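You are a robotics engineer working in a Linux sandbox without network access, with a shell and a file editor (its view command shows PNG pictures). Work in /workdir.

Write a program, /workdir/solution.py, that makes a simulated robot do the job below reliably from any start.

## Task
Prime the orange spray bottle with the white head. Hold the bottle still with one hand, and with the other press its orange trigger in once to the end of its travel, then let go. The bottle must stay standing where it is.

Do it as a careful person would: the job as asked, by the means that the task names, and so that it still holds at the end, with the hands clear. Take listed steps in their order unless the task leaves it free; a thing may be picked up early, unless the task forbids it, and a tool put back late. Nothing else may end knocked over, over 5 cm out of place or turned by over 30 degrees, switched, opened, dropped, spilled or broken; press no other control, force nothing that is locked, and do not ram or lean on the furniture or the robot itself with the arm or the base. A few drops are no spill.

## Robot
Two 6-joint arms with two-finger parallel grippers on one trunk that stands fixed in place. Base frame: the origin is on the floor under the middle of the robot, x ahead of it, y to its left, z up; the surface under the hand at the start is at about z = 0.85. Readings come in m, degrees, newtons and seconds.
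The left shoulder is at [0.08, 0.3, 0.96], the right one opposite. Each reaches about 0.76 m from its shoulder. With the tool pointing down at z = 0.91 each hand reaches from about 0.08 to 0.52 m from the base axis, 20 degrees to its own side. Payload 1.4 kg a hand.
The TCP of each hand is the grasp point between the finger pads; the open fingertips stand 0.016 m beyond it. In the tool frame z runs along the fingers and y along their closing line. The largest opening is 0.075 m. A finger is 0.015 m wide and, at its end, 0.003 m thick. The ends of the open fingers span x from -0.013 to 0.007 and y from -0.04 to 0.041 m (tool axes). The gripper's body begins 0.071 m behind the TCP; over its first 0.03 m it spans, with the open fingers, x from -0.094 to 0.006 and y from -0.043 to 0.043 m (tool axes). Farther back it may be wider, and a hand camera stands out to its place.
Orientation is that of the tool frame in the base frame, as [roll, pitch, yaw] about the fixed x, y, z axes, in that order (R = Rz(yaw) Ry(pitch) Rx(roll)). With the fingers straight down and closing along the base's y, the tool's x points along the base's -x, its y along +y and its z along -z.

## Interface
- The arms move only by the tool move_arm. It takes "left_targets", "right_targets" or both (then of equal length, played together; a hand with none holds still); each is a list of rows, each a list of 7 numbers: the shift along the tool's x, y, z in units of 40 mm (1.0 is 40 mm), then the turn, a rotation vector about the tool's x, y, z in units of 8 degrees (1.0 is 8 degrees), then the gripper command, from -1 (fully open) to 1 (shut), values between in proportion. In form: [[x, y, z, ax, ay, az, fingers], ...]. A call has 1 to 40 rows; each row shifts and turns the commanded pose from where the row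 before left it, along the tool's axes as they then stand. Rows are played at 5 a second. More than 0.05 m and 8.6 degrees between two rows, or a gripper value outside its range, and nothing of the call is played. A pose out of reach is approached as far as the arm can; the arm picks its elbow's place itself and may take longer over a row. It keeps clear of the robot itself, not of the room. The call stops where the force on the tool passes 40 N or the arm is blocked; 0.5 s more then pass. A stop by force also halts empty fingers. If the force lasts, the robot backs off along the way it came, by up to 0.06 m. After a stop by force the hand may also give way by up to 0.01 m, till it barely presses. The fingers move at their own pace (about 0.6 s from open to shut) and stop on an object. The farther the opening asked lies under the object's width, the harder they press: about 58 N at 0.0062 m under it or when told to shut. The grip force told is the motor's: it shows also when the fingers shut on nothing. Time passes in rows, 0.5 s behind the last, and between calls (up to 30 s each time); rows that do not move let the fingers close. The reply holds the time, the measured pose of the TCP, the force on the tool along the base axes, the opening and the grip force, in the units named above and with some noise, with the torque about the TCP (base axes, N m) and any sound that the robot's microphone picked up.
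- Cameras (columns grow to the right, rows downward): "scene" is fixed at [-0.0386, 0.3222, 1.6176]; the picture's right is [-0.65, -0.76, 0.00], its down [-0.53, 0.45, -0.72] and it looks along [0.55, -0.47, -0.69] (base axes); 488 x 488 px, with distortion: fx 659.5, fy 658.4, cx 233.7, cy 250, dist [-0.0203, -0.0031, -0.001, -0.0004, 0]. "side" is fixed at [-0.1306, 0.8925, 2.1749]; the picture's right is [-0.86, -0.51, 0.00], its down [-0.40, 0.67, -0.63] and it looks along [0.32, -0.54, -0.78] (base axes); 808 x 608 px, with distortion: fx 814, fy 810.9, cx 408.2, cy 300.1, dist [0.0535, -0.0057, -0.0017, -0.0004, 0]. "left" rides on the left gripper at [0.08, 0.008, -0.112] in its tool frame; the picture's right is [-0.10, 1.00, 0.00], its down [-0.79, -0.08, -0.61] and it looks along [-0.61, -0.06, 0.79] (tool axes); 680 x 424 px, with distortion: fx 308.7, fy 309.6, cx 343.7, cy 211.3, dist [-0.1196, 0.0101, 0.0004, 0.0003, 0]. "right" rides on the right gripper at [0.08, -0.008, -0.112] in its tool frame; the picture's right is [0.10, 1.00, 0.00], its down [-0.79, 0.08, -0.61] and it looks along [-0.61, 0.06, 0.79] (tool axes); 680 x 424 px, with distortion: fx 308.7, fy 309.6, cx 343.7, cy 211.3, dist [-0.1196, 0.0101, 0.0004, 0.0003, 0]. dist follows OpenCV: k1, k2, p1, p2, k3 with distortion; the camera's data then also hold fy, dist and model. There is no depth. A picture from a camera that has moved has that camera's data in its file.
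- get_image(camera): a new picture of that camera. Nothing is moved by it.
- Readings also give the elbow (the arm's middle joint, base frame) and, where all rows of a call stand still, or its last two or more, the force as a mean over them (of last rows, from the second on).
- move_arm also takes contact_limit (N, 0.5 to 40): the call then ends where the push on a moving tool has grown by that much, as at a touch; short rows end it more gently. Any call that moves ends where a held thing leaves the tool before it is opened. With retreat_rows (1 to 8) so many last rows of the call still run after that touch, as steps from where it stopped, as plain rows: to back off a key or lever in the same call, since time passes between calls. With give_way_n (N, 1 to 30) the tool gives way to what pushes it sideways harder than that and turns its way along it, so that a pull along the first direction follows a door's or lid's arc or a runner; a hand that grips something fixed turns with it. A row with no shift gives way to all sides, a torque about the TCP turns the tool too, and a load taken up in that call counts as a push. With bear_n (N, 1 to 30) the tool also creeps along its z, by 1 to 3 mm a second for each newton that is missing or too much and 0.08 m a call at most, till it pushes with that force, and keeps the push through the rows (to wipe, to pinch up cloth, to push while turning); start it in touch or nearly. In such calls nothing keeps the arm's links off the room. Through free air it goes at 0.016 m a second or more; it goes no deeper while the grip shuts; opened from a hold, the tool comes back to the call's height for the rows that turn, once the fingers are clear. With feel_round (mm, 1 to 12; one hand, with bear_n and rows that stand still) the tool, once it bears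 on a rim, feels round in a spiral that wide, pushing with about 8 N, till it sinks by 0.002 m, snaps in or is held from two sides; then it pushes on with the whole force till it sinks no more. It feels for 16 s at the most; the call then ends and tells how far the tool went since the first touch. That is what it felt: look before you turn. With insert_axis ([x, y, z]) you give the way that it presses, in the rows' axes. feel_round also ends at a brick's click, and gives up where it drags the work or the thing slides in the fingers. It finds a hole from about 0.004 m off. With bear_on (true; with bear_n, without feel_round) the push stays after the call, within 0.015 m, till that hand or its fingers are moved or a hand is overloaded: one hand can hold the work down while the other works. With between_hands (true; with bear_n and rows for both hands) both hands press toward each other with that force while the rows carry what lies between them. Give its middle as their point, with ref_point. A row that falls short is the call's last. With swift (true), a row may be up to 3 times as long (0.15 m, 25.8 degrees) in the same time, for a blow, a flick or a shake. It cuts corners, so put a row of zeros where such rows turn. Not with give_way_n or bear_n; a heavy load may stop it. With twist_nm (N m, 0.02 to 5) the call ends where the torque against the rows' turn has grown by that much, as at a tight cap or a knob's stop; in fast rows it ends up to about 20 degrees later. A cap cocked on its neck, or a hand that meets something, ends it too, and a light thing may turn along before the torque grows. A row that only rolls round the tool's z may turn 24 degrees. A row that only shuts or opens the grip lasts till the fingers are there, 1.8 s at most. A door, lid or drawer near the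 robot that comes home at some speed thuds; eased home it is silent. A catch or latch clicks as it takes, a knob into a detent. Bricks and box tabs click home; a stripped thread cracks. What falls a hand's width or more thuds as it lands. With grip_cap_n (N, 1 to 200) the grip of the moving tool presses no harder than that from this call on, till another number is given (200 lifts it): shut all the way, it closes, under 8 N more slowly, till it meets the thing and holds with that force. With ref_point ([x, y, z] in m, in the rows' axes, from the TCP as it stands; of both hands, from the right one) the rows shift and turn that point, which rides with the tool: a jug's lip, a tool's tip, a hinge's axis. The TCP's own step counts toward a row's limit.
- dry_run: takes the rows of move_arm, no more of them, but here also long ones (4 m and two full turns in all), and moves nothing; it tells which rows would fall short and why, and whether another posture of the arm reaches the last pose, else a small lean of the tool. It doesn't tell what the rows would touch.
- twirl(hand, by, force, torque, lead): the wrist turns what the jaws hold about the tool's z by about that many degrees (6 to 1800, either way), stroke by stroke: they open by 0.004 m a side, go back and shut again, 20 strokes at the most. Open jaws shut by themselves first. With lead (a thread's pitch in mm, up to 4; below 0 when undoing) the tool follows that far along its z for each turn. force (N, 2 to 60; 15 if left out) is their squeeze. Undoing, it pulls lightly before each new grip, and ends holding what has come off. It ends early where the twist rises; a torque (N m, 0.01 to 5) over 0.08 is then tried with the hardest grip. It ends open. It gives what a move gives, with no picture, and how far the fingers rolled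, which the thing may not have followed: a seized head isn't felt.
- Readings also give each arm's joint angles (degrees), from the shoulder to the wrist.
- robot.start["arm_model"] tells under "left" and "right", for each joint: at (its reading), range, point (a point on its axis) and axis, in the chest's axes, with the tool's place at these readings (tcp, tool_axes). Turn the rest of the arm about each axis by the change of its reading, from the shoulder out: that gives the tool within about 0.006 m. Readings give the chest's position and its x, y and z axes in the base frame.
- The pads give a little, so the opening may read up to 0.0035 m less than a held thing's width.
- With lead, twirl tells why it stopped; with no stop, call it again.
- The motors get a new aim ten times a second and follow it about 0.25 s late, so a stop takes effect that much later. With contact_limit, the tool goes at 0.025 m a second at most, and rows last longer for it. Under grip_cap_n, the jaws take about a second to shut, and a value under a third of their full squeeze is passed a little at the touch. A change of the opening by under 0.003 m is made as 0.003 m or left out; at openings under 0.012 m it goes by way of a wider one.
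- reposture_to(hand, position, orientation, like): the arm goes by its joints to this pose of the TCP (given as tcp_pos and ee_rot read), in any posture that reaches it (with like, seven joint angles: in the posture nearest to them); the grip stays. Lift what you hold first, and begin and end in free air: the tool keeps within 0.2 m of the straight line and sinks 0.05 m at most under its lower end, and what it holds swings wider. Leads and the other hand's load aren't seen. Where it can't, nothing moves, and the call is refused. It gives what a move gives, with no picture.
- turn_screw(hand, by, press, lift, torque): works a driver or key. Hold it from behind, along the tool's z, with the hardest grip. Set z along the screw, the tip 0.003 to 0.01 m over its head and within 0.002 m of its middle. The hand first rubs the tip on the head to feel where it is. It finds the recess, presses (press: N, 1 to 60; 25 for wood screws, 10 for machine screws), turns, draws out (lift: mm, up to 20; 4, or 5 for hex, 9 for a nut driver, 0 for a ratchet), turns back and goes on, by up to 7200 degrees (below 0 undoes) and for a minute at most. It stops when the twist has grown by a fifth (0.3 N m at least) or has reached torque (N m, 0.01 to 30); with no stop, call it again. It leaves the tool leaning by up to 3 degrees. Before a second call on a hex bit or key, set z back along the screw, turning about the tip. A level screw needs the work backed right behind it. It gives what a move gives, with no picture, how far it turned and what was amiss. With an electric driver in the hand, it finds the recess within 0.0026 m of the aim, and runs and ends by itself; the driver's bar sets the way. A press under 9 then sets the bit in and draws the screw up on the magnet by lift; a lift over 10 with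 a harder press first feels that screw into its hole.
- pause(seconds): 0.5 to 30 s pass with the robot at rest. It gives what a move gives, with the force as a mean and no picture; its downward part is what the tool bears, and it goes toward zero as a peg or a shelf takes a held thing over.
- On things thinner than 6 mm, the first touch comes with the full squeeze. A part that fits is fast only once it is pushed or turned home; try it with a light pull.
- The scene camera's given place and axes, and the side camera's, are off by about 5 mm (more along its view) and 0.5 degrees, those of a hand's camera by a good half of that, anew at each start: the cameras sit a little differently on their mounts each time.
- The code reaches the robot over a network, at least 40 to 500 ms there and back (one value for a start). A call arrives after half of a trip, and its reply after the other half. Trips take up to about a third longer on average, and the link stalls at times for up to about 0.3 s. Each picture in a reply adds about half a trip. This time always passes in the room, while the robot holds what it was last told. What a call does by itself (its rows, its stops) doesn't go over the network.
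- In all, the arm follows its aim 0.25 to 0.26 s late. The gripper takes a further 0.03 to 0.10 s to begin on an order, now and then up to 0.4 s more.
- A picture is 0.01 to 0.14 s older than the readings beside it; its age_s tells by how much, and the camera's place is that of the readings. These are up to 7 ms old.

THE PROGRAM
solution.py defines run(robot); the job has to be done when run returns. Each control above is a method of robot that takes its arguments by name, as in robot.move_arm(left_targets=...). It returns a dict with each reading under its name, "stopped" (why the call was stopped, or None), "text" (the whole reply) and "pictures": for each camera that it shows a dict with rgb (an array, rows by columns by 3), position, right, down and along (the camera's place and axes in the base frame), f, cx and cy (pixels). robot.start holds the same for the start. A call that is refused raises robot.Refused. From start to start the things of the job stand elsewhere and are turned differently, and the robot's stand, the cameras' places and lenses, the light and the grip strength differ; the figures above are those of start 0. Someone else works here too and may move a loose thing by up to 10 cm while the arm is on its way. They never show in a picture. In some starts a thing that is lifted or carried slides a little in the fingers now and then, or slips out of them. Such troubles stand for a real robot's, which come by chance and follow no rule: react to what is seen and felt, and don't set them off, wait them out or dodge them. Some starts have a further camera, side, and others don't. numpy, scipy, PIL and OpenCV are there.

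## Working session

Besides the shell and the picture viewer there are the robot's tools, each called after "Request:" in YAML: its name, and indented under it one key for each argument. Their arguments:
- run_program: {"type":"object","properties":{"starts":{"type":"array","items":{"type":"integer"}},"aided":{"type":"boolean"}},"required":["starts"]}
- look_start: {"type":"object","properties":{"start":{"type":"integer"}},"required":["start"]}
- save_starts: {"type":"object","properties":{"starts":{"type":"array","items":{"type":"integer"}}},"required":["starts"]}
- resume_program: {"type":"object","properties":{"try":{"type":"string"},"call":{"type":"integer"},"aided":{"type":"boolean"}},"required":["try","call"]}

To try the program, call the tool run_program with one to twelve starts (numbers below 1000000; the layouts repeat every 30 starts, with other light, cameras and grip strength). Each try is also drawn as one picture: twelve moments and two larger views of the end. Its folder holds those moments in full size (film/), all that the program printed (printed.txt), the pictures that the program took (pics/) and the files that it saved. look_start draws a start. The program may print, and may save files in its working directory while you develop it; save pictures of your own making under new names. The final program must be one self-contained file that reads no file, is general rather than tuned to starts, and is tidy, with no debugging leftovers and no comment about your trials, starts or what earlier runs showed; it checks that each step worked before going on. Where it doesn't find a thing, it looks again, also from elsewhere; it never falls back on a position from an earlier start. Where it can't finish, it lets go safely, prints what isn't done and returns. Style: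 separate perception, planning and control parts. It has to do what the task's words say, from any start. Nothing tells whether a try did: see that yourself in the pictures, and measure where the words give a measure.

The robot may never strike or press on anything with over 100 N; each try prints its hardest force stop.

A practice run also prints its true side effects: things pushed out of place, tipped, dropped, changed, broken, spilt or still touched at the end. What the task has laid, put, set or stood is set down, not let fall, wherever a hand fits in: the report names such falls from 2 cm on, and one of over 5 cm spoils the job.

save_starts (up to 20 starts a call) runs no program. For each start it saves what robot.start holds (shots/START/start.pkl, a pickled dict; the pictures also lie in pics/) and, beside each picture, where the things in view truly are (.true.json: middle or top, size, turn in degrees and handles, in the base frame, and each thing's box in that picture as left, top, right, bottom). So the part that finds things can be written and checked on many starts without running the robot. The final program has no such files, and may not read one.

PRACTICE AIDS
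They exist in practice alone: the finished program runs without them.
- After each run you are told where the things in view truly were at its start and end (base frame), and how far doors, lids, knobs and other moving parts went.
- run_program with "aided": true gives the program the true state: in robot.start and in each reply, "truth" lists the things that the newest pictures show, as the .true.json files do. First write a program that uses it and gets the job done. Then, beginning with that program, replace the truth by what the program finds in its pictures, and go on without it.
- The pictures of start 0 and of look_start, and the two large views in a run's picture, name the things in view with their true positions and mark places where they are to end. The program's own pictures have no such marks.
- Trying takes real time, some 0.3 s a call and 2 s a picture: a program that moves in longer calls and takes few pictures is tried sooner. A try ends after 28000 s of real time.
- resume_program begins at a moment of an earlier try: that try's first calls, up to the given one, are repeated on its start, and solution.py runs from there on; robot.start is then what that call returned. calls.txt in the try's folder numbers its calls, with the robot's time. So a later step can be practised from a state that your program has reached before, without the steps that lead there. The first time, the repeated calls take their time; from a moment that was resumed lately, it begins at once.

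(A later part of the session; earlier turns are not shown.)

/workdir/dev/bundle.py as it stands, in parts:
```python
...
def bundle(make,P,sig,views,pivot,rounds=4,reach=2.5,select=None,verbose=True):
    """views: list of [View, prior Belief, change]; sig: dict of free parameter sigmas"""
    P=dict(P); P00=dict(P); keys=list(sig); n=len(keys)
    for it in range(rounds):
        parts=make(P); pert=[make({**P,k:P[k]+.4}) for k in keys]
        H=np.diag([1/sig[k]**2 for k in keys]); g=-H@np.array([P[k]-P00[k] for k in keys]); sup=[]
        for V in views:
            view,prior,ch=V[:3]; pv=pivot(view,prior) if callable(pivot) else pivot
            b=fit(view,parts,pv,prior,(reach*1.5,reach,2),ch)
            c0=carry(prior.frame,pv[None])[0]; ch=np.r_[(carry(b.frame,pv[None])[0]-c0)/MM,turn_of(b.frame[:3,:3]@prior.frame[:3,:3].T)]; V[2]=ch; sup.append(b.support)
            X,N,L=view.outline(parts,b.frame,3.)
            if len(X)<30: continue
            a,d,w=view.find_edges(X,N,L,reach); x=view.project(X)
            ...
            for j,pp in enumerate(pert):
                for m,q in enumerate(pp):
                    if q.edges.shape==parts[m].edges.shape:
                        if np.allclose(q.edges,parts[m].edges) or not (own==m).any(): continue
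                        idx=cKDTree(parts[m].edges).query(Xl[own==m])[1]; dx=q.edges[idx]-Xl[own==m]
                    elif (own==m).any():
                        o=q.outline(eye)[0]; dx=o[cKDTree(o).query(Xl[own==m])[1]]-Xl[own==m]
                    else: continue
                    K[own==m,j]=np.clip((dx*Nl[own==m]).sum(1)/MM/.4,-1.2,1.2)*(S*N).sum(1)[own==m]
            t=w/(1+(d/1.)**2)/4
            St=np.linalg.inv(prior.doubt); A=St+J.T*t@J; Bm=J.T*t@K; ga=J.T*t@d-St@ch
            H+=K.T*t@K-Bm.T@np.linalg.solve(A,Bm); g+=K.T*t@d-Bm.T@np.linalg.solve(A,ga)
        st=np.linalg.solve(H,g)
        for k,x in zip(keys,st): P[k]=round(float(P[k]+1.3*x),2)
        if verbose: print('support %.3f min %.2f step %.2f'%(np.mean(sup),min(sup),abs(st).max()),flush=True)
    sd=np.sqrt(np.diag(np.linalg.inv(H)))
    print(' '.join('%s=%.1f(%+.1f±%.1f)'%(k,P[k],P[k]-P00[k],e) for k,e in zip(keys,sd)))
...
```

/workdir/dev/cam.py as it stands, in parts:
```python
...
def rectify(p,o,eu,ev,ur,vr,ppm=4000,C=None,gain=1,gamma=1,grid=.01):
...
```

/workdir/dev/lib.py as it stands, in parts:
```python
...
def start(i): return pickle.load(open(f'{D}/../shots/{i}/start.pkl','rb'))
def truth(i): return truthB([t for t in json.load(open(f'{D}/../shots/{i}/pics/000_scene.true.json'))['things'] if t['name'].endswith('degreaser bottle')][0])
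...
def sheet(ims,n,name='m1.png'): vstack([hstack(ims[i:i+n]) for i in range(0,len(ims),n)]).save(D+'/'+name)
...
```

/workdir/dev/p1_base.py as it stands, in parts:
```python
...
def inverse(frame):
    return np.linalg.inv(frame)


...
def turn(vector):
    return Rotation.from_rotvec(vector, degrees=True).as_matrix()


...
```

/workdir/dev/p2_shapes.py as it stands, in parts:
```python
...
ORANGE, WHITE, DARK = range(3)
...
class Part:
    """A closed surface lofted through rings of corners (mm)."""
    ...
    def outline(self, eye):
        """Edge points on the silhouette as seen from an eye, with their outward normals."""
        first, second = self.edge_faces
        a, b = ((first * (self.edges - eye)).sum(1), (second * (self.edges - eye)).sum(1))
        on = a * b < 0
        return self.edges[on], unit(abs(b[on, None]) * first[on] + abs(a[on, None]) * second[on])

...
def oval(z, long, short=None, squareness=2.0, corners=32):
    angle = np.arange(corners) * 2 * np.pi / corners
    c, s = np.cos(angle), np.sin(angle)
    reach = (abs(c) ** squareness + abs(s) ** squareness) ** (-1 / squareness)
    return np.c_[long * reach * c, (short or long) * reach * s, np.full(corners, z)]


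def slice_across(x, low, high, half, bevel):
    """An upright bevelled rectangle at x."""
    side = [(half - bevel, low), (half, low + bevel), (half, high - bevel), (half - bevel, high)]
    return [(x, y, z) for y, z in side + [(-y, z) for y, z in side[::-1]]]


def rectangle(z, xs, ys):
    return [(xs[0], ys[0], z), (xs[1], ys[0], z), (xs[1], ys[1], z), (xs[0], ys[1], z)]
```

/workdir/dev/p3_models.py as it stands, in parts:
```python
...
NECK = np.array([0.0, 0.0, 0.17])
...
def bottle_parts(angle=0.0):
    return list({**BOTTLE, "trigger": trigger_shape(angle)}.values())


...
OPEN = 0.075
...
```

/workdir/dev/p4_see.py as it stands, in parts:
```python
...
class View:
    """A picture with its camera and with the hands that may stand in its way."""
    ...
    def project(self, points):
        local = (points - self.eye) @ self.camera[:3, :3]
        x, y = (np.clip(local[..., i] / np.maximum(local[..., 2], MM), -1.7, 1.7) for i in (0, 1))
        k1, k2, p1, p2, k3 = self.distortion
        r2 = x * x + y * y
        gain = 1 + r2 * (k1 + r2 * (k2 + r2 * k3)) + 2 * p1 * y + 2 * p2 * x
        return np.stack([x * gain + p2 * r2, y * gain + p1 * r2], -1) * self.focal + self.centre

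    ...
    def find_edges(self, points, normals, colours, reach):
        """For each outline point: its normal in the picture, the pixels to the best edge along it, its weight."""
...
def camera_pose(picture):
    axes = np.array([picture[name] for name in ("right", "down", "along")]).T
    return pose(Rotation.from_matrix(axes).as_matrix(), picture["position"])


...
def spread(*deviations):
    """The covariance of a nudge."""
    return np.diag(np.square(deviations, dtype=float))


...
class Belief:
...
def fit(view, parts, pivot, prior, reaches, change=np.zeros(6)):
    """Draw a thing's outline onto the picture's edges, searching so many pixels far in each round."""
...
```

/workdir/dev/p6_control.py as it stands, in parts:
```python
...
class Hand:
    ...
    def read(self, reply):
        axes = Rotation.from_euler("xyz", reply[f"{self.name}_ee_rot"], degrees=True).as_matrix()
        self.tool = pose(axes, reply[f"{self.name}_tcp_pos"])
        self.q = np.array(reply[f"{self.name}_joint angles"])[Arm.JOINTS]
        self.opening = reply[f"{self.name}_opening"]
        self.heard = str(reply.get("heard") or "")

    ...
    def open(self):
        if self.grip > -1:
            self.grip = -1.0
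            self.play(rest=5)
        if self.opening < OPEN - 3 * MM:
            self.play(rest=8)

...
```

Request:
run_program:
  starts: [0,1]
  aided: true

```text
start 0: the program ran to its end; ended at 383 s after 273 calls; force stops 0; side effects: none; picture: runs/007_start0/film.png
truly, at the start (base frame, m): bike degreaser bottle middle [0.475, 0.043, 0.962], turned -127.0 degrees; bike degreaser bottle trigger middle [0.493, 0.067, 1.03], turned to -0.0 degrees (shut 0.0, open 20.0); microfibre cloth middle [0.53, -0.512, 0.853], its own corners [[0.42, -0.417, 0.854], [0.435, -0.619, 0.853], [0.639, -0.607, 0.855], [0.626, -0.402, 0.856]], 100% lying open; nail brush middle [0.67, -0.37, 0.867], turned -5.0 degrees; wiring harness middle [0.695, 0.289, 0.857], turned 163.0 degrees; lock ring middle [0.7, -0.28, 0.9], turned -90.0 degrees; yellow harness brake connector middle [0.699, 0.239, 0.865], turned -60.0 degrees; yellow-ringed harness brake connector middle [0.707, 0.278, 0.864], turned -121.0 degrees; blue-ringed harness throttle connector middle [0.709, 0.253, 0.868], turned -80.0 degrees; green harness display connector middle [0.72, 0.251, 0.876], turned -59.0 degrees; harness branch middle [0.729, 0.299, 0.869]; harness branch middle [0.732, 0.294, 0.865]; harness branch middle [0.733, 0.297, 0.858]; harness branch middle [0.739, 0.29, 0.859]; harness cable middle [0.74, 0.269, 0.859]; harness main connector middle [0.744, 0.238, 0.856], turned 56.0 degrees
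truly, at the end (base frame, m): bike degreaser bottle middle [0.475, 0.042, 0.962], turned -124.0 degrees; bike degreaser bottle trigger middle [0.492, 0.068, 1.03], turned to -0.0 degrees (shut 0.0, open 20.0); microfibre cloth middle [0.53, -0.512, 0.853], its own corners [[0.42, -0.417, 0.854], [0.435, -0.619, 0.853], [0.639, -0.607, 0.855], [0.626, -0.402, 0.856]], 100% lying open; nail brush middle [0.67, -0.37, 0.867], turned -5.0 degrees; lock ring middle [0.7, -0.28, 0.9], turned -90.0 degrees; wiring harness middle [0.695, 0.289, 0.857], turned 163.0 degrees; yellow-ringed harness brake connector middle [0.707, 0.278, 0.864], turned -121.0 degrees; yellow harness brake connector middle [0.699, 0.239, 0.865], turned -60.0 degrees; blue-ringed harness throttle connector middle [0.709, 0.253, 0.868], turned -80.0 degrees; green harness display connector middle [0.72, 0.251, 0.876], turned -59.0 degrees; harness branch middle [0.729, 0.299, 0.869]; harness branch middle [0.732, 0.294, 0.865]; harness branch middle [0.733, 0.297, 0.858]; harness branch middle [0.739, 0.29, 0.859]
truly, parts that move: bike degreaser bottle trigger turns from 0 (shut) to 20 (open) degrees: -0 at the start, -0 to -0 on the way, -0 at the end; right brake handle turns from 0 (shut) to 22 (open) degrees: -0 at the start, -0 to -0 on the way, -0 at the end; left brake handle turns from 0 (shut) to 22 (open) degrees: -0 at the start, -0 to -0 on the way, -0 at the end
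0.7 227.3]
293.0 look right sup 0.36 like 0.51  d [3.2 0.9 0. ] [ 0.7 -1.8  1.4]  sd [0.5 1.1 0.4 1.1] | hd  -2 p 32 r  -1 at [  7.6  -0.5 209.6]
298.8 look right sup 0.34 like 0.50  d [ 0.3 -2.5  0.6] [0.  0.  0.2]  sd [0.5 0.8 0.3 0.9] | hd  -0 p 30 r   0 at [  8.8   1.7 211.6]
301.2 look right sup 0.33 like 0.49  d [-0.1  0.3 -0.2] [-0.  -0.1  0.2]  sd [0.6 1.1 0.4 0.8] | hd   0 p 30 r   0 at [  8.3  -0.3 212.9]
      TRUTH t=305.8 ([0.475, 0.042, 0.962], -124.0, 0, -0.0)
SHUT right (30,) 0.0241 
305.8 look left  sup 0.53 like 0.74  d [-0.4 -1.3  0.7] [0.2 0.2 0.3]  sd [1.  1.8 0.6 1.6] | hd-111 p 15 r   1 at [ 81.9 153.3 194.5]
308.5 look left  sup 0.45 like 0.73  d [ 1.8 -0.2 -0.7] [ 0.  -0.   0.3]  sd [1.  1.7 0.7 1.4] | hd-110 p 13 r  -0 at [ 52.4 105.2 179.7]
310.5 look left  sup 0.39 like 0.63  d [1.7 0.5 0.8] [-0.8  0.3  0.1]  sd [0.8 1.4 0.9 1.3] | hd-110 p 11 r   0 at [ 40.   71.4 163.7]
312.4 look left  sup 0.31 like 0.52  d [1.3 1.7 0.3] [ 0.  -0.6  0.5]  sd [0.7 1.1 1.  1. ] | hd-111 p  7 r  -1 at [ 31.5  43.7 150.9]
314.9 look left  sup 0.31 like 0.45  d [ 1.1  1.  -0.9] [ 0.6 -0.4  0.6]  sd [0.6 0.9 0.9 1.1] | hd-110 p  6 r  -0 at [ 25.7  27.9 152.2]
Setback: the left hand does not see the bottle where it was
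SIGHT (array([0.47 , 0.035, 0.85 ]), array([ 0. , -0.1, 54.4]))
PLAN 0.12 squeezer left hd-110 p  7 r   0 at [ 17.2   2.9 148.9] | hold hd   0 p 30 r   0 at [  9.1   0.  213. ]
348.6 look left  sup 0.50 like 0.68  d [-8.3 -6.9  1.1] [ 0.8 -0.2  0.8]  sd [1.3 2.  0.6 2.4] | hd-110 p 16 r   1 at [ 80.9 155.  195.4]
353.3 look right sup 0.62 like 0.80  d [ 7.9  5.3 18.2] [-0.5 -3.4  3.2]  sd [2.2 3.3 1.2 0.8] | hd  -4 p 34 r   1 at [-133.3    1.3  284.1]
356.0 look right sup 0.43 like 0.77  d [-0.6 -0.7 -0.6] [ 0.8 -0.6 -0.7]  sd [1.5 2.5 1.  0.8] | hd   0 p 31 r  -1 at [-80.2   0.4 265.5]
358.4 look right sup 0.33 like 0.72  d [-0.5 -0.7 -2.5] [ 0.  -2.3 -0.1]  sd [1.1 1.8 0.9 1. ] | hd   1 p 32 r   0 at [-36.    1.7 244.6]
362.5 look right sup 0.40 like 0.56  d [ 0.2 -1.2 -2. ] [-0.6 -1.4  0.8]  sd [0.9 1.5 0.8 0.8] | hd  -1 p 31 r   0 at [ -6.6   0.5 224.1]
Setback: the right hand does not see the bottle where it was
374.9 look left  sup 0.55 like 0.72  d [ 0.6 -0.1  0. ] [ 0.7 -0.2 -0.9]  sd [1.  1.5 0.5 1.8] | hd-110 p 15 r   1 at [ 78.1 156.5 193.2]
374.9 look right sup 0.54 like 0.78  d [ 1.5 -0.5  5.1] [-0.3  2.3 -0.4]  sd [2.3 3.5 1.5 0.7] | hd  -2 p 36 r   1 at [-129.5    6.5  288.6]
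cpu 53 s, sim 383 s, calls 188, pictures 85

start 1: the program ran to its end; ended at 356 s after 246 calls; force stops 0; side effects: none; picture: runs/007_start1/film.png
truly, at the start (base frame, m): bike degreaser bottle middle [0.522, -0.199, 0.962], turned -145.0 degrees; bike degreaser bottle trigger middle [0.547, -0.182, 1.03], turned to -0.0 degrees (shut 0.0, open 20.0); lock ring middle [0.6, -0.33, 0.9], turned -90.0 degrees; nail brush middle [0.57, -0.42, 0.867], turned -5.0 degrees; wiring harness middle [0.595, 0.239, 0.857], turned 163.0 degrees; yellow-ringed harness brake connector middle [0.607, 0.228, 0.864], turned -121.0 degrees; yellow harness brake connector middle [0.599, 0.189, 0.865], turned -60.0 degrees; blue-ringed harness throttle connector middle [0.609, 0.203, 0.868], turned -80.0 degrees; harness branch middle [0.629, 0.249, 0.869]; green harness display connector middle [0.62, 0.201, 0.876], turned -59.0 degrees; harness branch middle [0.632, 0.244, 0.865]; harness branch middle [0.633, 0.247, 0.858]; harness branch middle [0.639, 0.24, 0.859]; harness cable middle [0.64, 0.219, 0.859]; microfibre cloth middle [0.43, -0.562, 0.853], its own corners [[0.32, -0.467, 0.854], [0.335, -0.669, 0.853], [0.539, -0.657, 0.855], [0.526, -0.452, 0.856]], 100% lying open; harness main connector middle [0.644, 0.188, 0.856], turned 56.0 degrees
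truly, at the end (base frame, m): bike degreaser bottle middle [0.522, -0.199, 0.962], turned -145.0 degrees; bike degreaser bottle trigger middle [0.547, -0.182, 1.03], turned to -0.0 degrees (shut 0.0, open 20.0); lock ring middle [0.6, -0.33, 0.9], turned -90.0 degrees; nail brush middle [0.57, -0.42, 0.867], turned -5.0 degrees; microfibre cloth middle [0.43, -0.562, 0.853], its own corners [[0.32, -0.467, 0.854], [0.335, -0.669, 0.853], [0.539, -0.657, 0.855], [0.526, -0.452, 0.856]], 100% lying open; wiring harness middle [0.595, 0.239, 0.857], turned 163.0 degrees; yellow-ringed harness brake connector middle [0.607, 0.228, 0.864], turned -121.0 degrees; harness branch middle [0.629, 0.249, 0.869]; blue-ringed harness throttle connector middle [0.609, 0.203, 0.868], turned -80.0 degrees; yellow harness brake connector middle [0.599, 0.189, 0.865], turned -60.0 degrees; green harness display connector middle [0.62, 0.201, 0.876], turned -59.0 degrees; harness branch middle [0.632, 0.244, 0.865]; harness branch middle [0.633, 0.247, 0.858]; harness branch middle [0.639, 0.24, 0.859]; harness cable middle [0.64, 0.219, 0.859]; harness main connector middle [0.644, 0.188, 0.856], turned 56.0 degrees
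truly, parts that move: bike degreaser bottle trigger turns from 0 (shut) to 20 (open) degrees: -0 at the start, -0 to -0 on the way, -0 at the end; left brake handle turns from 0 (shut) to 22 (open) degrees: -0 at the start, -0 to -0 on the way, -0 at the end; right brake handle turns from 0 (shut) to 22 (open) degrees: -0 at the start, -0 to -0 on the way, -0 at the end; left barrel adjuster turns from 0 (shut) to 1800 (open) degrees: 0 at the start, 0 to 0 on the way, 0 at the end
[ 40.6  69.3 164.9]
272.1 look left  sup 0.36 like 0.45  d [ 0.9  2.8 -0.1] [-0.2 -0.2 -0.6]  sd [0.5 1.3 0.9 0.9] | hd-109 p  7 r  -0 at [ 32.1  41.8 154.2]
Setback: the left hand does not see the bottle where it was
SIGHT (array([ 0.511, -0.213,  0.85 ]), array([ 0.3,  0.2, 34.4]))
PLAN 0.12 squeezer left hd-110 p  7 r   0 at [ 17.2   2.9 148.9] | hold hd   0 p 40 r   0 at [ 21.9   0.  217.1]
298.0 look left  sup 0.49 like 0.55  d [ 5.7 -2.3  9. ] [1.4 1.4 5.7]  sd [0.7 2.6 0.6 2.2] | hd-114 p 16 r   2 at [ 81.2 145.8 187.9]
303.0 look right sup 0.63 like 0.84  d [10.7  2.  18.1] [-0.1 -2.6 -2.4]  sd [2.8 2.  1.7 0.6] | hd   1 p 42 r  -0 at [-107.7   -9.2  308.7]
305.8 look right sup 0.77 like 0.83  d [-0.3  5.3 -1. ] [0.9 0.2 0.2]  sd [2.  1.3 1.  0.5] | hd   1 p 40 r  -0 at [-58.1  -1.1 287.3]
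308.2 look right sup 0.62 like 0.72  d [ 0.7  2.7 -2.9] [ 0.2 -0.5  0.1]  sd [1.2 0.8 0.6 0.5] | hd  -0 p 40 r  -0 at [-19.9  -2.7 257.5]
310.2 look right sup 0.45 like 0.59  d [-0.5  1.4 -1.6] [-0.1 -0.8  0. ]  sd [0.8 0.6 0.5 0.6] | hd  -0 p 41 r  -0 at [  8.3  -2.1 232.3]
315.7 look right sup 0.41 like 0.58  d [-0.2  0.8 -0.4] [ 0.1 -1.  -0.1]  sd [0.7 0.5 0.3 0.5] | hd   0 p 41 r  -0 at [ 23.3  -0.6 215.8]
317.9 look right sup 0.40 like 0.60  d [ 0.5 -0.7  0.3] [ 0.  -0.5  0.2]  sd [0.5 0.4 0.3 0.6] | hd  -0 p 41 r  -0 at [ 22.1   0.1 215.8]
      TRUTH t=322.6 ([0.521, -0.199, 0.963], -145.0, 0, -0.0)
SHUT right (30,) 0.024 
322.6 look left  sup 0.49 like 0.53  d [-0.2  1.3  0.2] [ 0.3 -0.3 -0.5]  sd [0.6 2.4 0.5 2. ] | hd-114 p 16 r   2 at [ 80.2 145.3 186.5]
      TRUTH t=324.8 ([0.521, -0.199, 0.962], -145.0, 0, -0.0)
326.0 look left  sup 0.48 like 0.59  d [-2.7  0.7  0.5] [ 0.5 -0.1 -0.7]  sd [0.6 1.8 0.6 1.8] | hd-109 p 12 r   0 at [ 56.9 106.8 180.4]
328.2 look left  sup 0.46 like 0.52  d [1.  2.3 1.1] [-0.5 -0.  -0.7]  sd [0.4 1.3 0.6 1.1] | hd-109 p 10 r  -0 at [ 39.3  70.  163.9]
330.0 look left  sup 0.42 like 0.45  d [0.5 2.2 0.3] [-0.5  0.1  0.3]  sd [0.4 1.1 0.7 0.9] | hd-110 p  7 r  -0 at [ 32.3  42.8 154.3]
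Setback: the left hand does not see the bottle where it was
      TRUTH t=340.8 ([0.522, -0.199, 0.962], -145.0, 0, -0.0)
347.2 look left  sup 0.41 like 0.54  d [ 2.6 -4.4 -2.5] [0.9 0.1 0.2]  sd [0.7 2.9 0.7 1.8] | hd-113 p 16 r   2 at [ 76.4 145.7 184.7]
347.2 look right sup 0.64 like 0.82  d [  1.3 -11.8   5.3] [-0.9  1.5 -0.7]  sd [2.9 2.  1.8 0.6] | hd   2 p 43 r  -0 at [-107.5   -6.8  311.3]
cpu 53 s, sim 356 s, calls 163, pictures 83
```

```bash
cd /workdir/dev; cat >> lib.py <<'E'
def run_views(path):
    """[(hand, picture, View, prior Belief, seen_from, tool, belief or None, truth)] of a recorded run"""
    L=pickle.load(open(path if path.endswith('pkl') else f'{D}/../runs/{path}/log.pkl','rb')); out=[]
    for i,l in enumerate(L):
        if l[0]=='view':
            p=dict(L[i-1][2]); p['rgb']=cv2.imdecode(p['rgb'],1); nb=L[i+1] if i+1<len(L) and L[i+1][0]=='belief' else None
            out.append(dict(hand=l[1],pic=p,hands=l[2],err=l[3],prior=Belief(*l[4]),seen_from=l[5],tool=l[6],belief=nb and Belief(nb[2],nb[3]),truth=L[i-1][3],n=len(out)))
    return out
def mk(v): return View(v['pic'],v['err'],v['hands'])
def full(v,B=None,k=1.3,parts=None,crop=(140,0,540,330),text=''):
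    view=mk(v); B=B if B is not None else (v['belief'] or v['prior']).frame
    im=Image.fromarray((255*(v['pic']['rgb']/255)**.8).astype(np.uint8)).crop(crop); im=im.resize((int(im.width*k),int(im.height*k)),Image.BICUBIC); d=ImageDraw.Draw(im)
    X,N,L=view.outline(parts or bottle_parts(),B,3.)
    if len(X):
        a,o,w=view.find_edges(X,N,L,2)
        for (u,w_),g in zip((view.project(X)-crop[:2]+.5)*k,(w>.3)&(abs(o)<1.2)): d.rectangle([u-.5,w_-.5,u+.5,w_+.5],fill=(0,255,255) if g else (255,0,255))
    im=im.rotate(180); d=ImageDraw.Draw(im); t='%d %s %s'%(v['n'],v['hand'],text); d.rectangle([0,0,6*len(t),11],fill=0); d.text((1,0),t,fill=(255,255,0))
    return im
E
python - <<'E'
from lib import *
ims=[]
for r in('007_start0','007_start1'):
    V=run_views(r); e=[v['n'] for v in V if v['belief'] is None][0]
    for n in (1,e-7,0,e-1): ims.append(full(V[n],k=1.35,crop=(190,0,500,330)))
sheet(ims,4)
E
```

```text
(no output)
```

View /workdir/dev/m1.png

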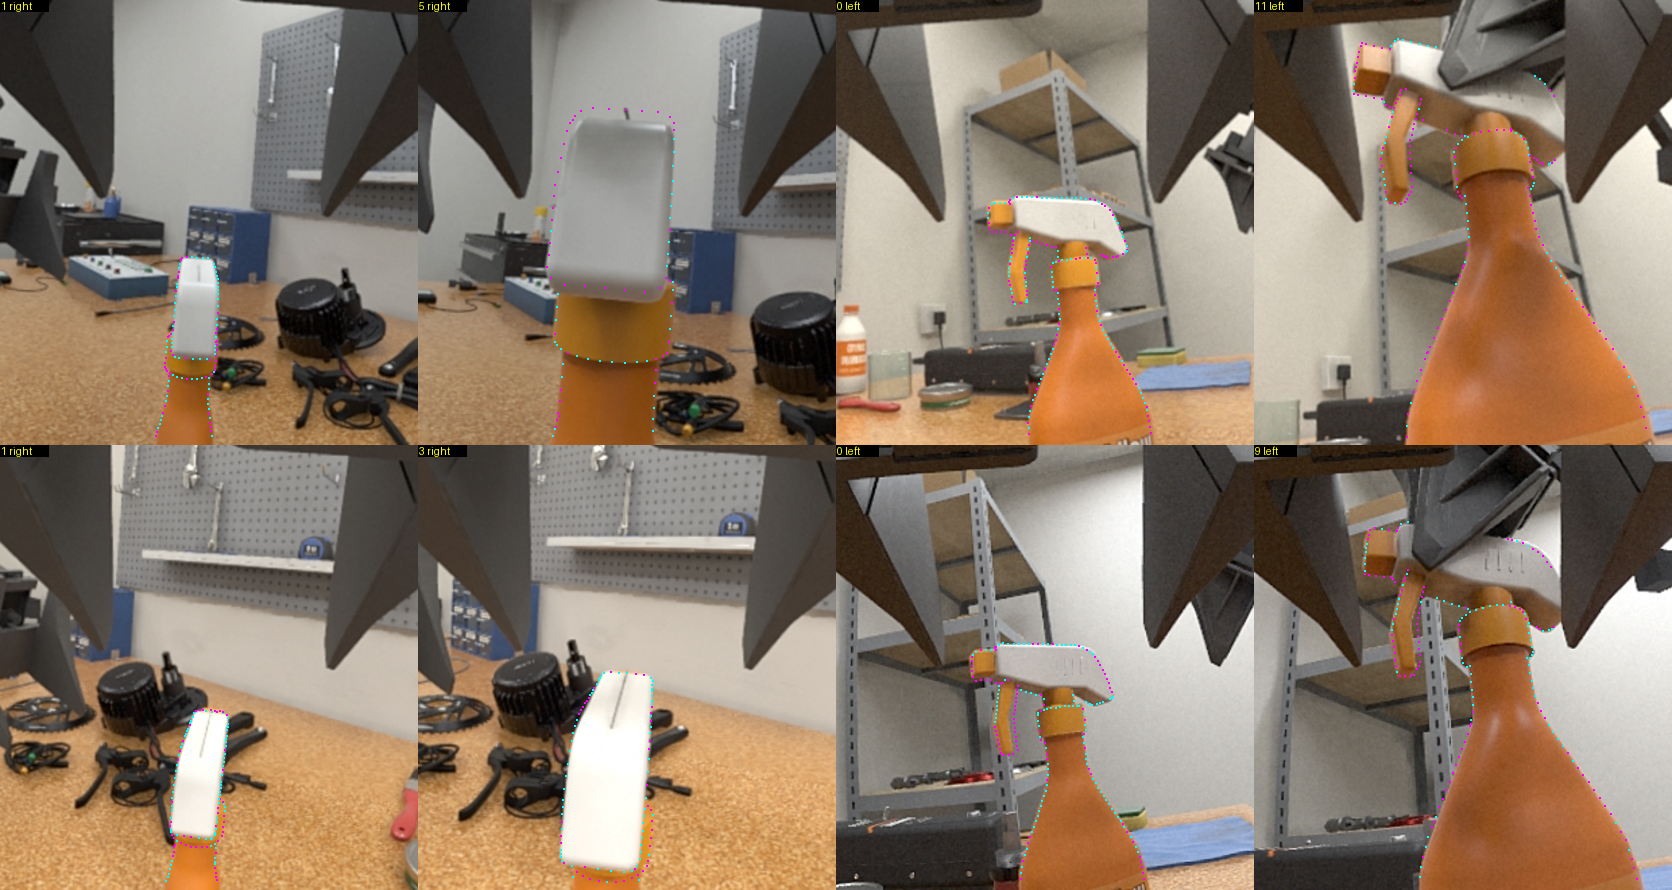

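```bash
cd /workdir/dev; python - <<'E'
from lib import *
import cam
ims=[]
V=pickle.load(open('views0.pkl','rb'))
def rect(p,B,C,y):
    return cam.rectify(p,B[:3,3]+B[:3,1]*y,B[:3,0],B[:3,2],(-.048,.066),(.135,.232),ppm=7200,C=C,gamma=.8)
for r,n in(('007_start1',0),('007_start1',7)):
    v=run_views(r)[n]; ims.append(rect(v['pic'],v['belief'].frame,mk(v).camera,.011))
sc=[]
for p,B,o,q in V:
    e=(inverse(B)@camera_pose(p))[:3,3]-[0,0,.2]; sc.append((abs(e[1])/np.linalg.norm(e),e))
for i in np.argsort([-s[0] for s in sc])[:2]:
    print(sc[i]); p,B=V[i][:2]; ims.append(rect(p,B,None,np.sign(sc[i][1][1])*.006))
sheet(ims,2)
E
```

```text
(np.float64(0.9984435598173677), array([ 0.0159636 ,  0.34851864, -0.01114248]))
(np.float64(0.9933687568728292), array([ 0.02563624,  0.26909828, -0.01768641]))
```

View /workdir/dev/m1.png

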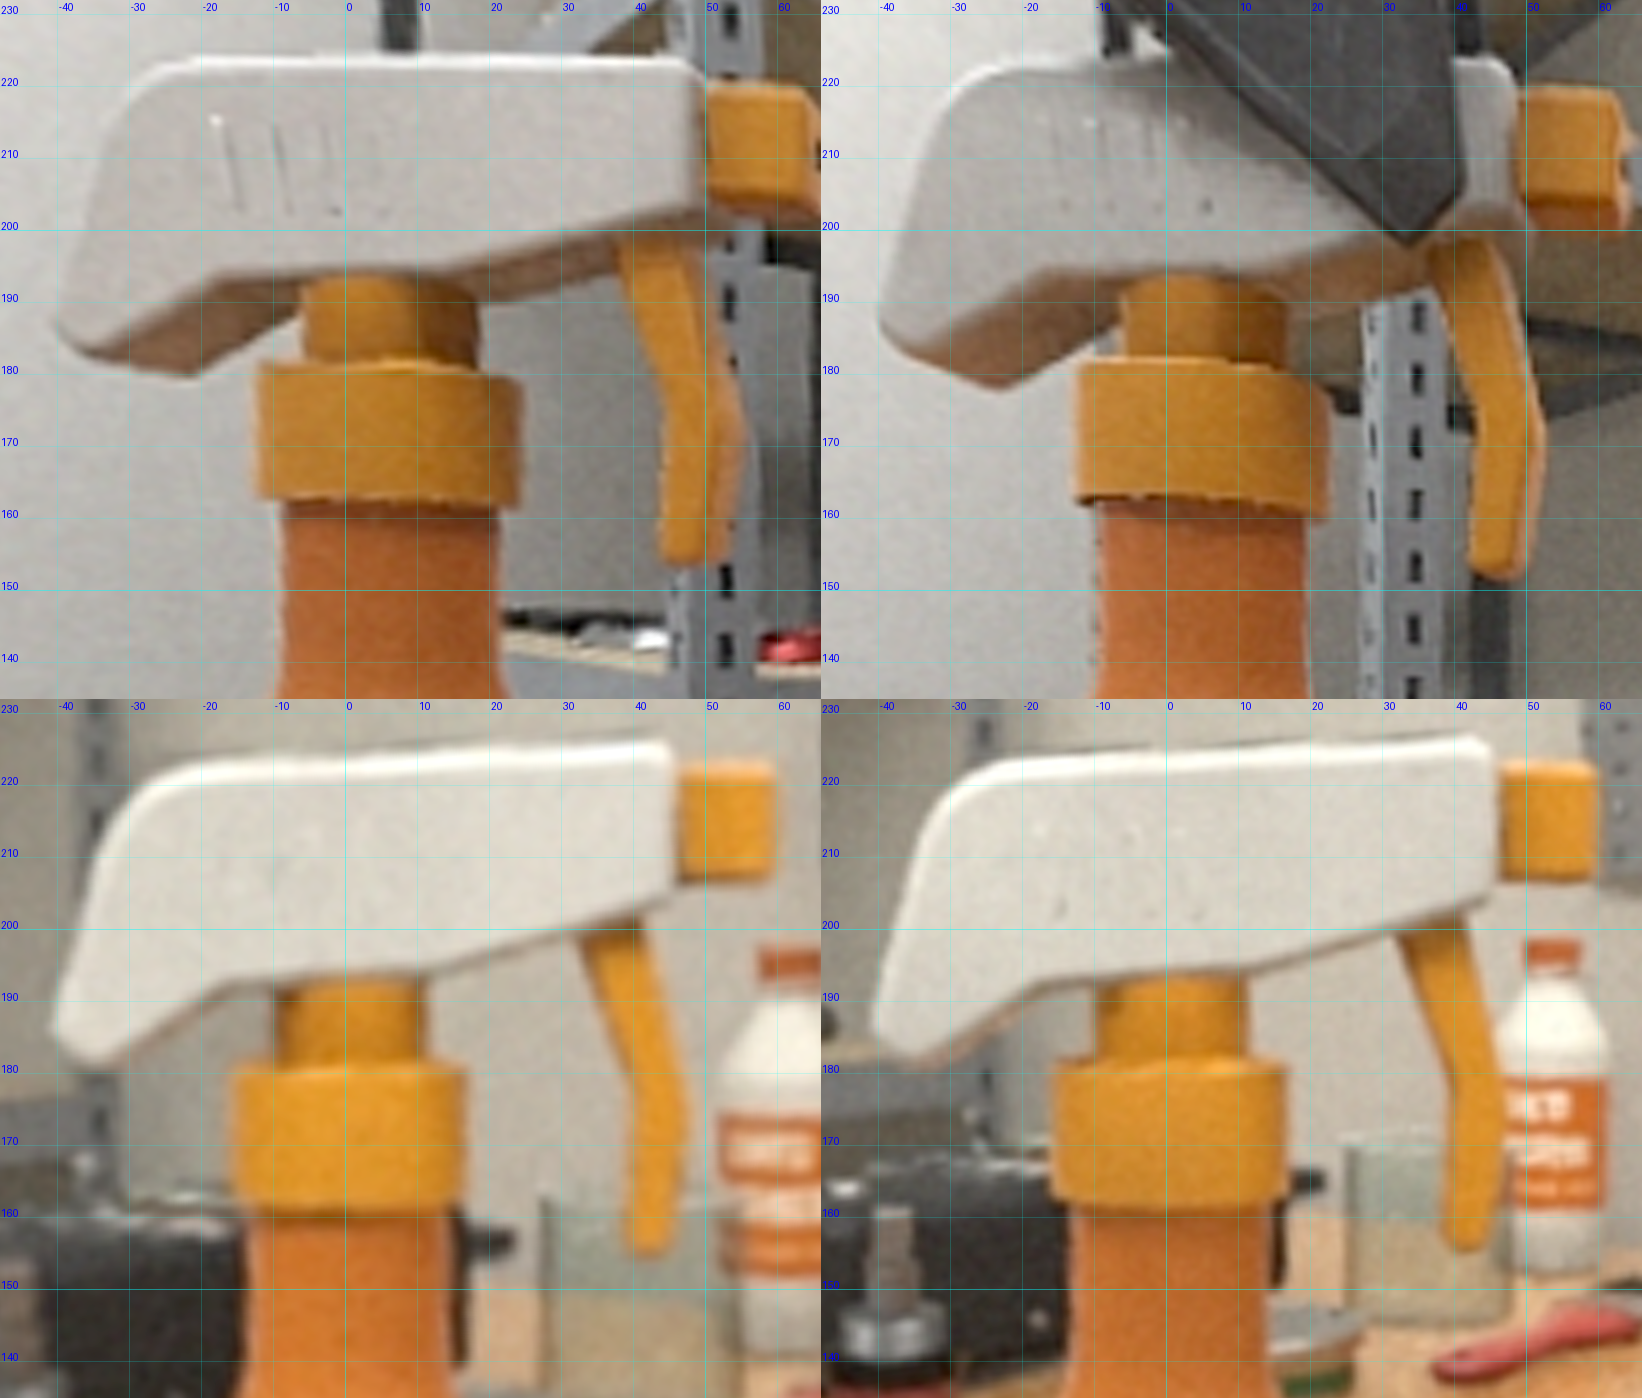

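```bash
cd /workdir/dev; cat > shape2.py <<'E'
P0=dict(a0=37,b0=23,a=40,b=26,p=2.6,a80=39.3,b80=25.7,a90=36.5,b90=24,a100=31.5,b100=21.5,a115=23.5,b115=17.5,a125=18,b125=15,a135=14.2,b135=13.6,rn=13.2,p100=2.3,p115=2.1,a70=40,b70=26,
 rc=16,c0=162,c1=180.5,rs=10.5,hw=12,bev=1.5,x0=-40,l0=184.5,h0=187.5,l1=181.5,h1=209,l2=184,h2=217,l3=187.5,h3=220.5,l4=192.5,h4=222.3,l5=194,h5=224,l6=202.8,h6=225,x7=45,hw7=12,
 nx=59,nl=206,nh=222,nw=8,tw=5.5,f0=40.5,k0=32,f1=46.7,k1=39.5,z1=174,f2=44.7,k2=38.5,z2=154.5,tb=1.)
def make(P,angle=0):
    g=type('o',(),P)
    body=Part(ORANGE,[oval(0,g.a0,g.b0,g.p),oval(4,g.a,g.b,g.p),oval(70,g.a70,g.b70,g.p),oval(80,g.a80,g.b80,g.p),oval(90,g.a90,g.b90,(g.p+g.p100)/2),oval(100,g.a100,g.b100,g.p100),oval(115,g.a115,g.b115,g.p115),oval(125,g.a125,g.b125),oval(135,g.a135,g.b135),oval(145,g.rn),oval(165,g.rn)],(6,7,8))
    collar=Part(ORANGE,[oval(g.c0,g.rc),oval(g.c1,g.rc)])
    stem=Part(ORANGE,[oval(179,g.rs),oval(195,g.rs)])
    w=lambda x:g.hw+(g.hw7-g.hw)*(x+35)/78
    head=Part(WHITE,[slice_across(g.x0,g.l0,g.h0,g.hw-1.2,1)]+[slice_across(x,l,h,w(x),g.bev) for x,l,h in((-35,g.l1,g.h1),(-31,g.l2,g.h2),(-26,g.l3,g.h3),(-18,g.l4,g.h4),(12,g.l5,g.h5),(g.x7-1.5,g.l6,g.h6))]+[slice_across(g.x7,g.l6+1.5,g.h6-1.5,g.hw7-1.5,1)],(4,),step=3)
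    noz=Part(ORANGE,[slice_across(x,g.nl,g.nh,g.nw,1) for x in(44,g.nx)],step=3)
    r=np.array([[(x,y,z) for _,y,x in slice_across(0,*xs,g.tw,g.tb)] for z,xs in((201,(g.k0,g.f0)),(g.z1,(g.k1,g.f1)),(g.z2,(g.k2,g.f2)))])
    pv=np.array([35.5,0,203]); trig=Part(ORANGE,(r-pv)@turn([0,angle,0]).T+pv,(1,),step=3)
    return [body,collar,stem,head,noz,trig]
E
cat > b_bottle.py <<'E'
from bundle import *
exec(open('shape2.py').read())
if os.path.exists('shapeP.json'): P0.update(json.load(open('shapeP.json')))
parts=make(P0); views=[]
def add(v,B,d,reach=(6,4,3,2)):
    pr=Belief(B,d); b=fit(v,parts,NECK,pr,reach)
    if b.support>.3:
        del v.hands[0:0]
        views.append([v,Belief(b.frame,d),np.zeros(6)])
for r in sys.argv[2:]:
    for v in run_views(r)[:13]:
        if v['belief'] and not (v['truth'] and v['truth'][3] and v['truth'][3]>1): add(mk(v),v['belief'].frame,spread(10,10,10,4,4,6))
for p,B,o,q in pickle.load(open('views0.pkl','rb')):
    add(View(p,hands=[(B@inverse(o[0]),OPEN,.005)]),B,spread(10,10,10,4,4,6))
nh=len(views)
for i in range(0,40,2):
    v=View(start(i)['pictures']['scene'],hands=[]); b=fit(v,parts,NECK,Belief(truth(i),spread(12,12,5,.5,.5,.7)),(12,8,4,2,2))
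    if b.support>.45: 
        R=truth(i); R[:3,3]=b.frame[:3,3]; views.append([v,Belief(R,spread(6,6,6,.5,.5,.7)),np.zeros(6)])
print(nh,len(views))
sig={k:(.15 if k[0]=='p' else 1.5) for k in P0 if k not in('a','b','nx','h6')}
P=bundle(make,P0,sig,views,NECK,int(sys.argv[1]))
json.dump(P,open('shapeP.json','w'))
E
sed -i 's/pert=\[make({\*\*P,k:P\[k\]+.4}) for k in keys\]/hs=[.04 if k[0]=="p" else .4 for k in keys]; pert=[make({**P,k:P[k]+h}) for k,h in zip(keys,hs)]/; s|np.clip((dx\*Nl\[own==m\]).sum(1)/MM/.4,-1.2,1.2)|np.clip((dx*Nl[own==m]).sum(1)/MM/.4,-1.2,1.2)*.4/hs[j]|' bundle.py
rm -f shapeP.json; time python b_bottle.py 6 007_start0 007_start1
```

```text
48 64
support 0.523 min 0.34 step 1.53
support 0.570 min 0.40 step 0.47
support 0.575 min 0.41 step 0.32
support 0.584 min 0.42 step 0.33
support 0.581 min 0.40 step 0.22
support 0.583 min 0.40 step 0.10
a0=37.5(+0.5±0.7) b0=23.5(+0.5±0.5) p=2.6(+0.0±0.1) a80=39.6(+0.3±0.2) b80=24.6(-1.1±0.3) a90=35.8(-0.7±0.3) b90=23.1(-0.9±0.4) a100=30.7(-0.8±0.3) b100=20.4(-1.1±0.5) a115=23.3(-0.2±0.3) b115=18.0(+0.5±0.3) a125=18.2(+0.2±0.3) b125=17.1(+2.1±0.3) a135=13.5(-0.7±0.2) b135=14.0(+0.4±0.2) rn=12.9(-0.3±0.1) p100=2.4(+0.1±0.1) p115=2.2(+0.1±0.1) a70=40.7(+0.7±0.2) b70=25.4(-0.6±0.4) rc=15.8(-0.2±0.1) c0=162.4(+0.4±0.2) c1=180.7(+0.2±0.2) rs=10.2(-0.3±0.2) hw=12.2(+0.2±0.1) bev=1.4(-0.1±0.2) x0=-39.7(+0.3±0.4) l0=184.1(-0.4±0.5) h0=187.5(+0.0±1.3) l1=181.3(-0.2±0.3) h1=206.7(-2.3±0.9) l2=183.5(-0.5±0.7) h2=216.1(-0.9±0.5) l3=186.8(-0.7±0.7) h3=220.3(-0.2±0.4) l4=190.9(-1.6±0.5) h4=222.5(+0.2±0.3) l5=193.9(-0.1±0.4) h5=223.9(-0.1±0.3) l6=203.4(+0.6±0.5) x7=45.0(-0.0±0.2) hw7=12.3(+0.3±0.2) nl=206.9(+0.9±0.4) nh=220.6(-1.4±0.3) nw=7.8(-0.2±0.5) tw=6.1(+0.6±0.6) f0=40.3(-0.2±0.3) k0=31.8(-0.2±0.3) f1=46.7(-0.0±0.2)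 k1=40.4(+0.9±0.3) z1=174.4(+0.4±0.7) f2=43.8(-0.9±0.3) k2=39.2(+0.7±0.2) z2=155.0(+0.5±0.3) tb=0.8(-0.2±0.7)
real	1m12.105s
user	0m56.091s
sys	0m1.109s
```

```bash
cd /workdir/dev; cat > v_fit.py <<'E'
from lib import *
exec(open('shape2.py').read()); P0.update(json.load(open('shapeP.json'))); parts=make(P0)
ims=[]
for r in('007_start0','007_start1'):
    V=run_views(r); e=[v['n'] for v in V if v['belief'] is None][0]
    for n in (e-7,0,e-2,e):
        v=V[n]; b=fit(mk(v),parts,NECK,Belief((v['belief'] or v['prior']).frame,spread(10,10,10,4,4,6)),(8,6,4,3,2,2))
        ims.append(full(v,b.frame,k=1.9,crop=(235,0,455,300),parts=parts,text='%.2f'%b.support))
sheet(ims,4)
E
python v_fit.py
```

```text
(no output)
```

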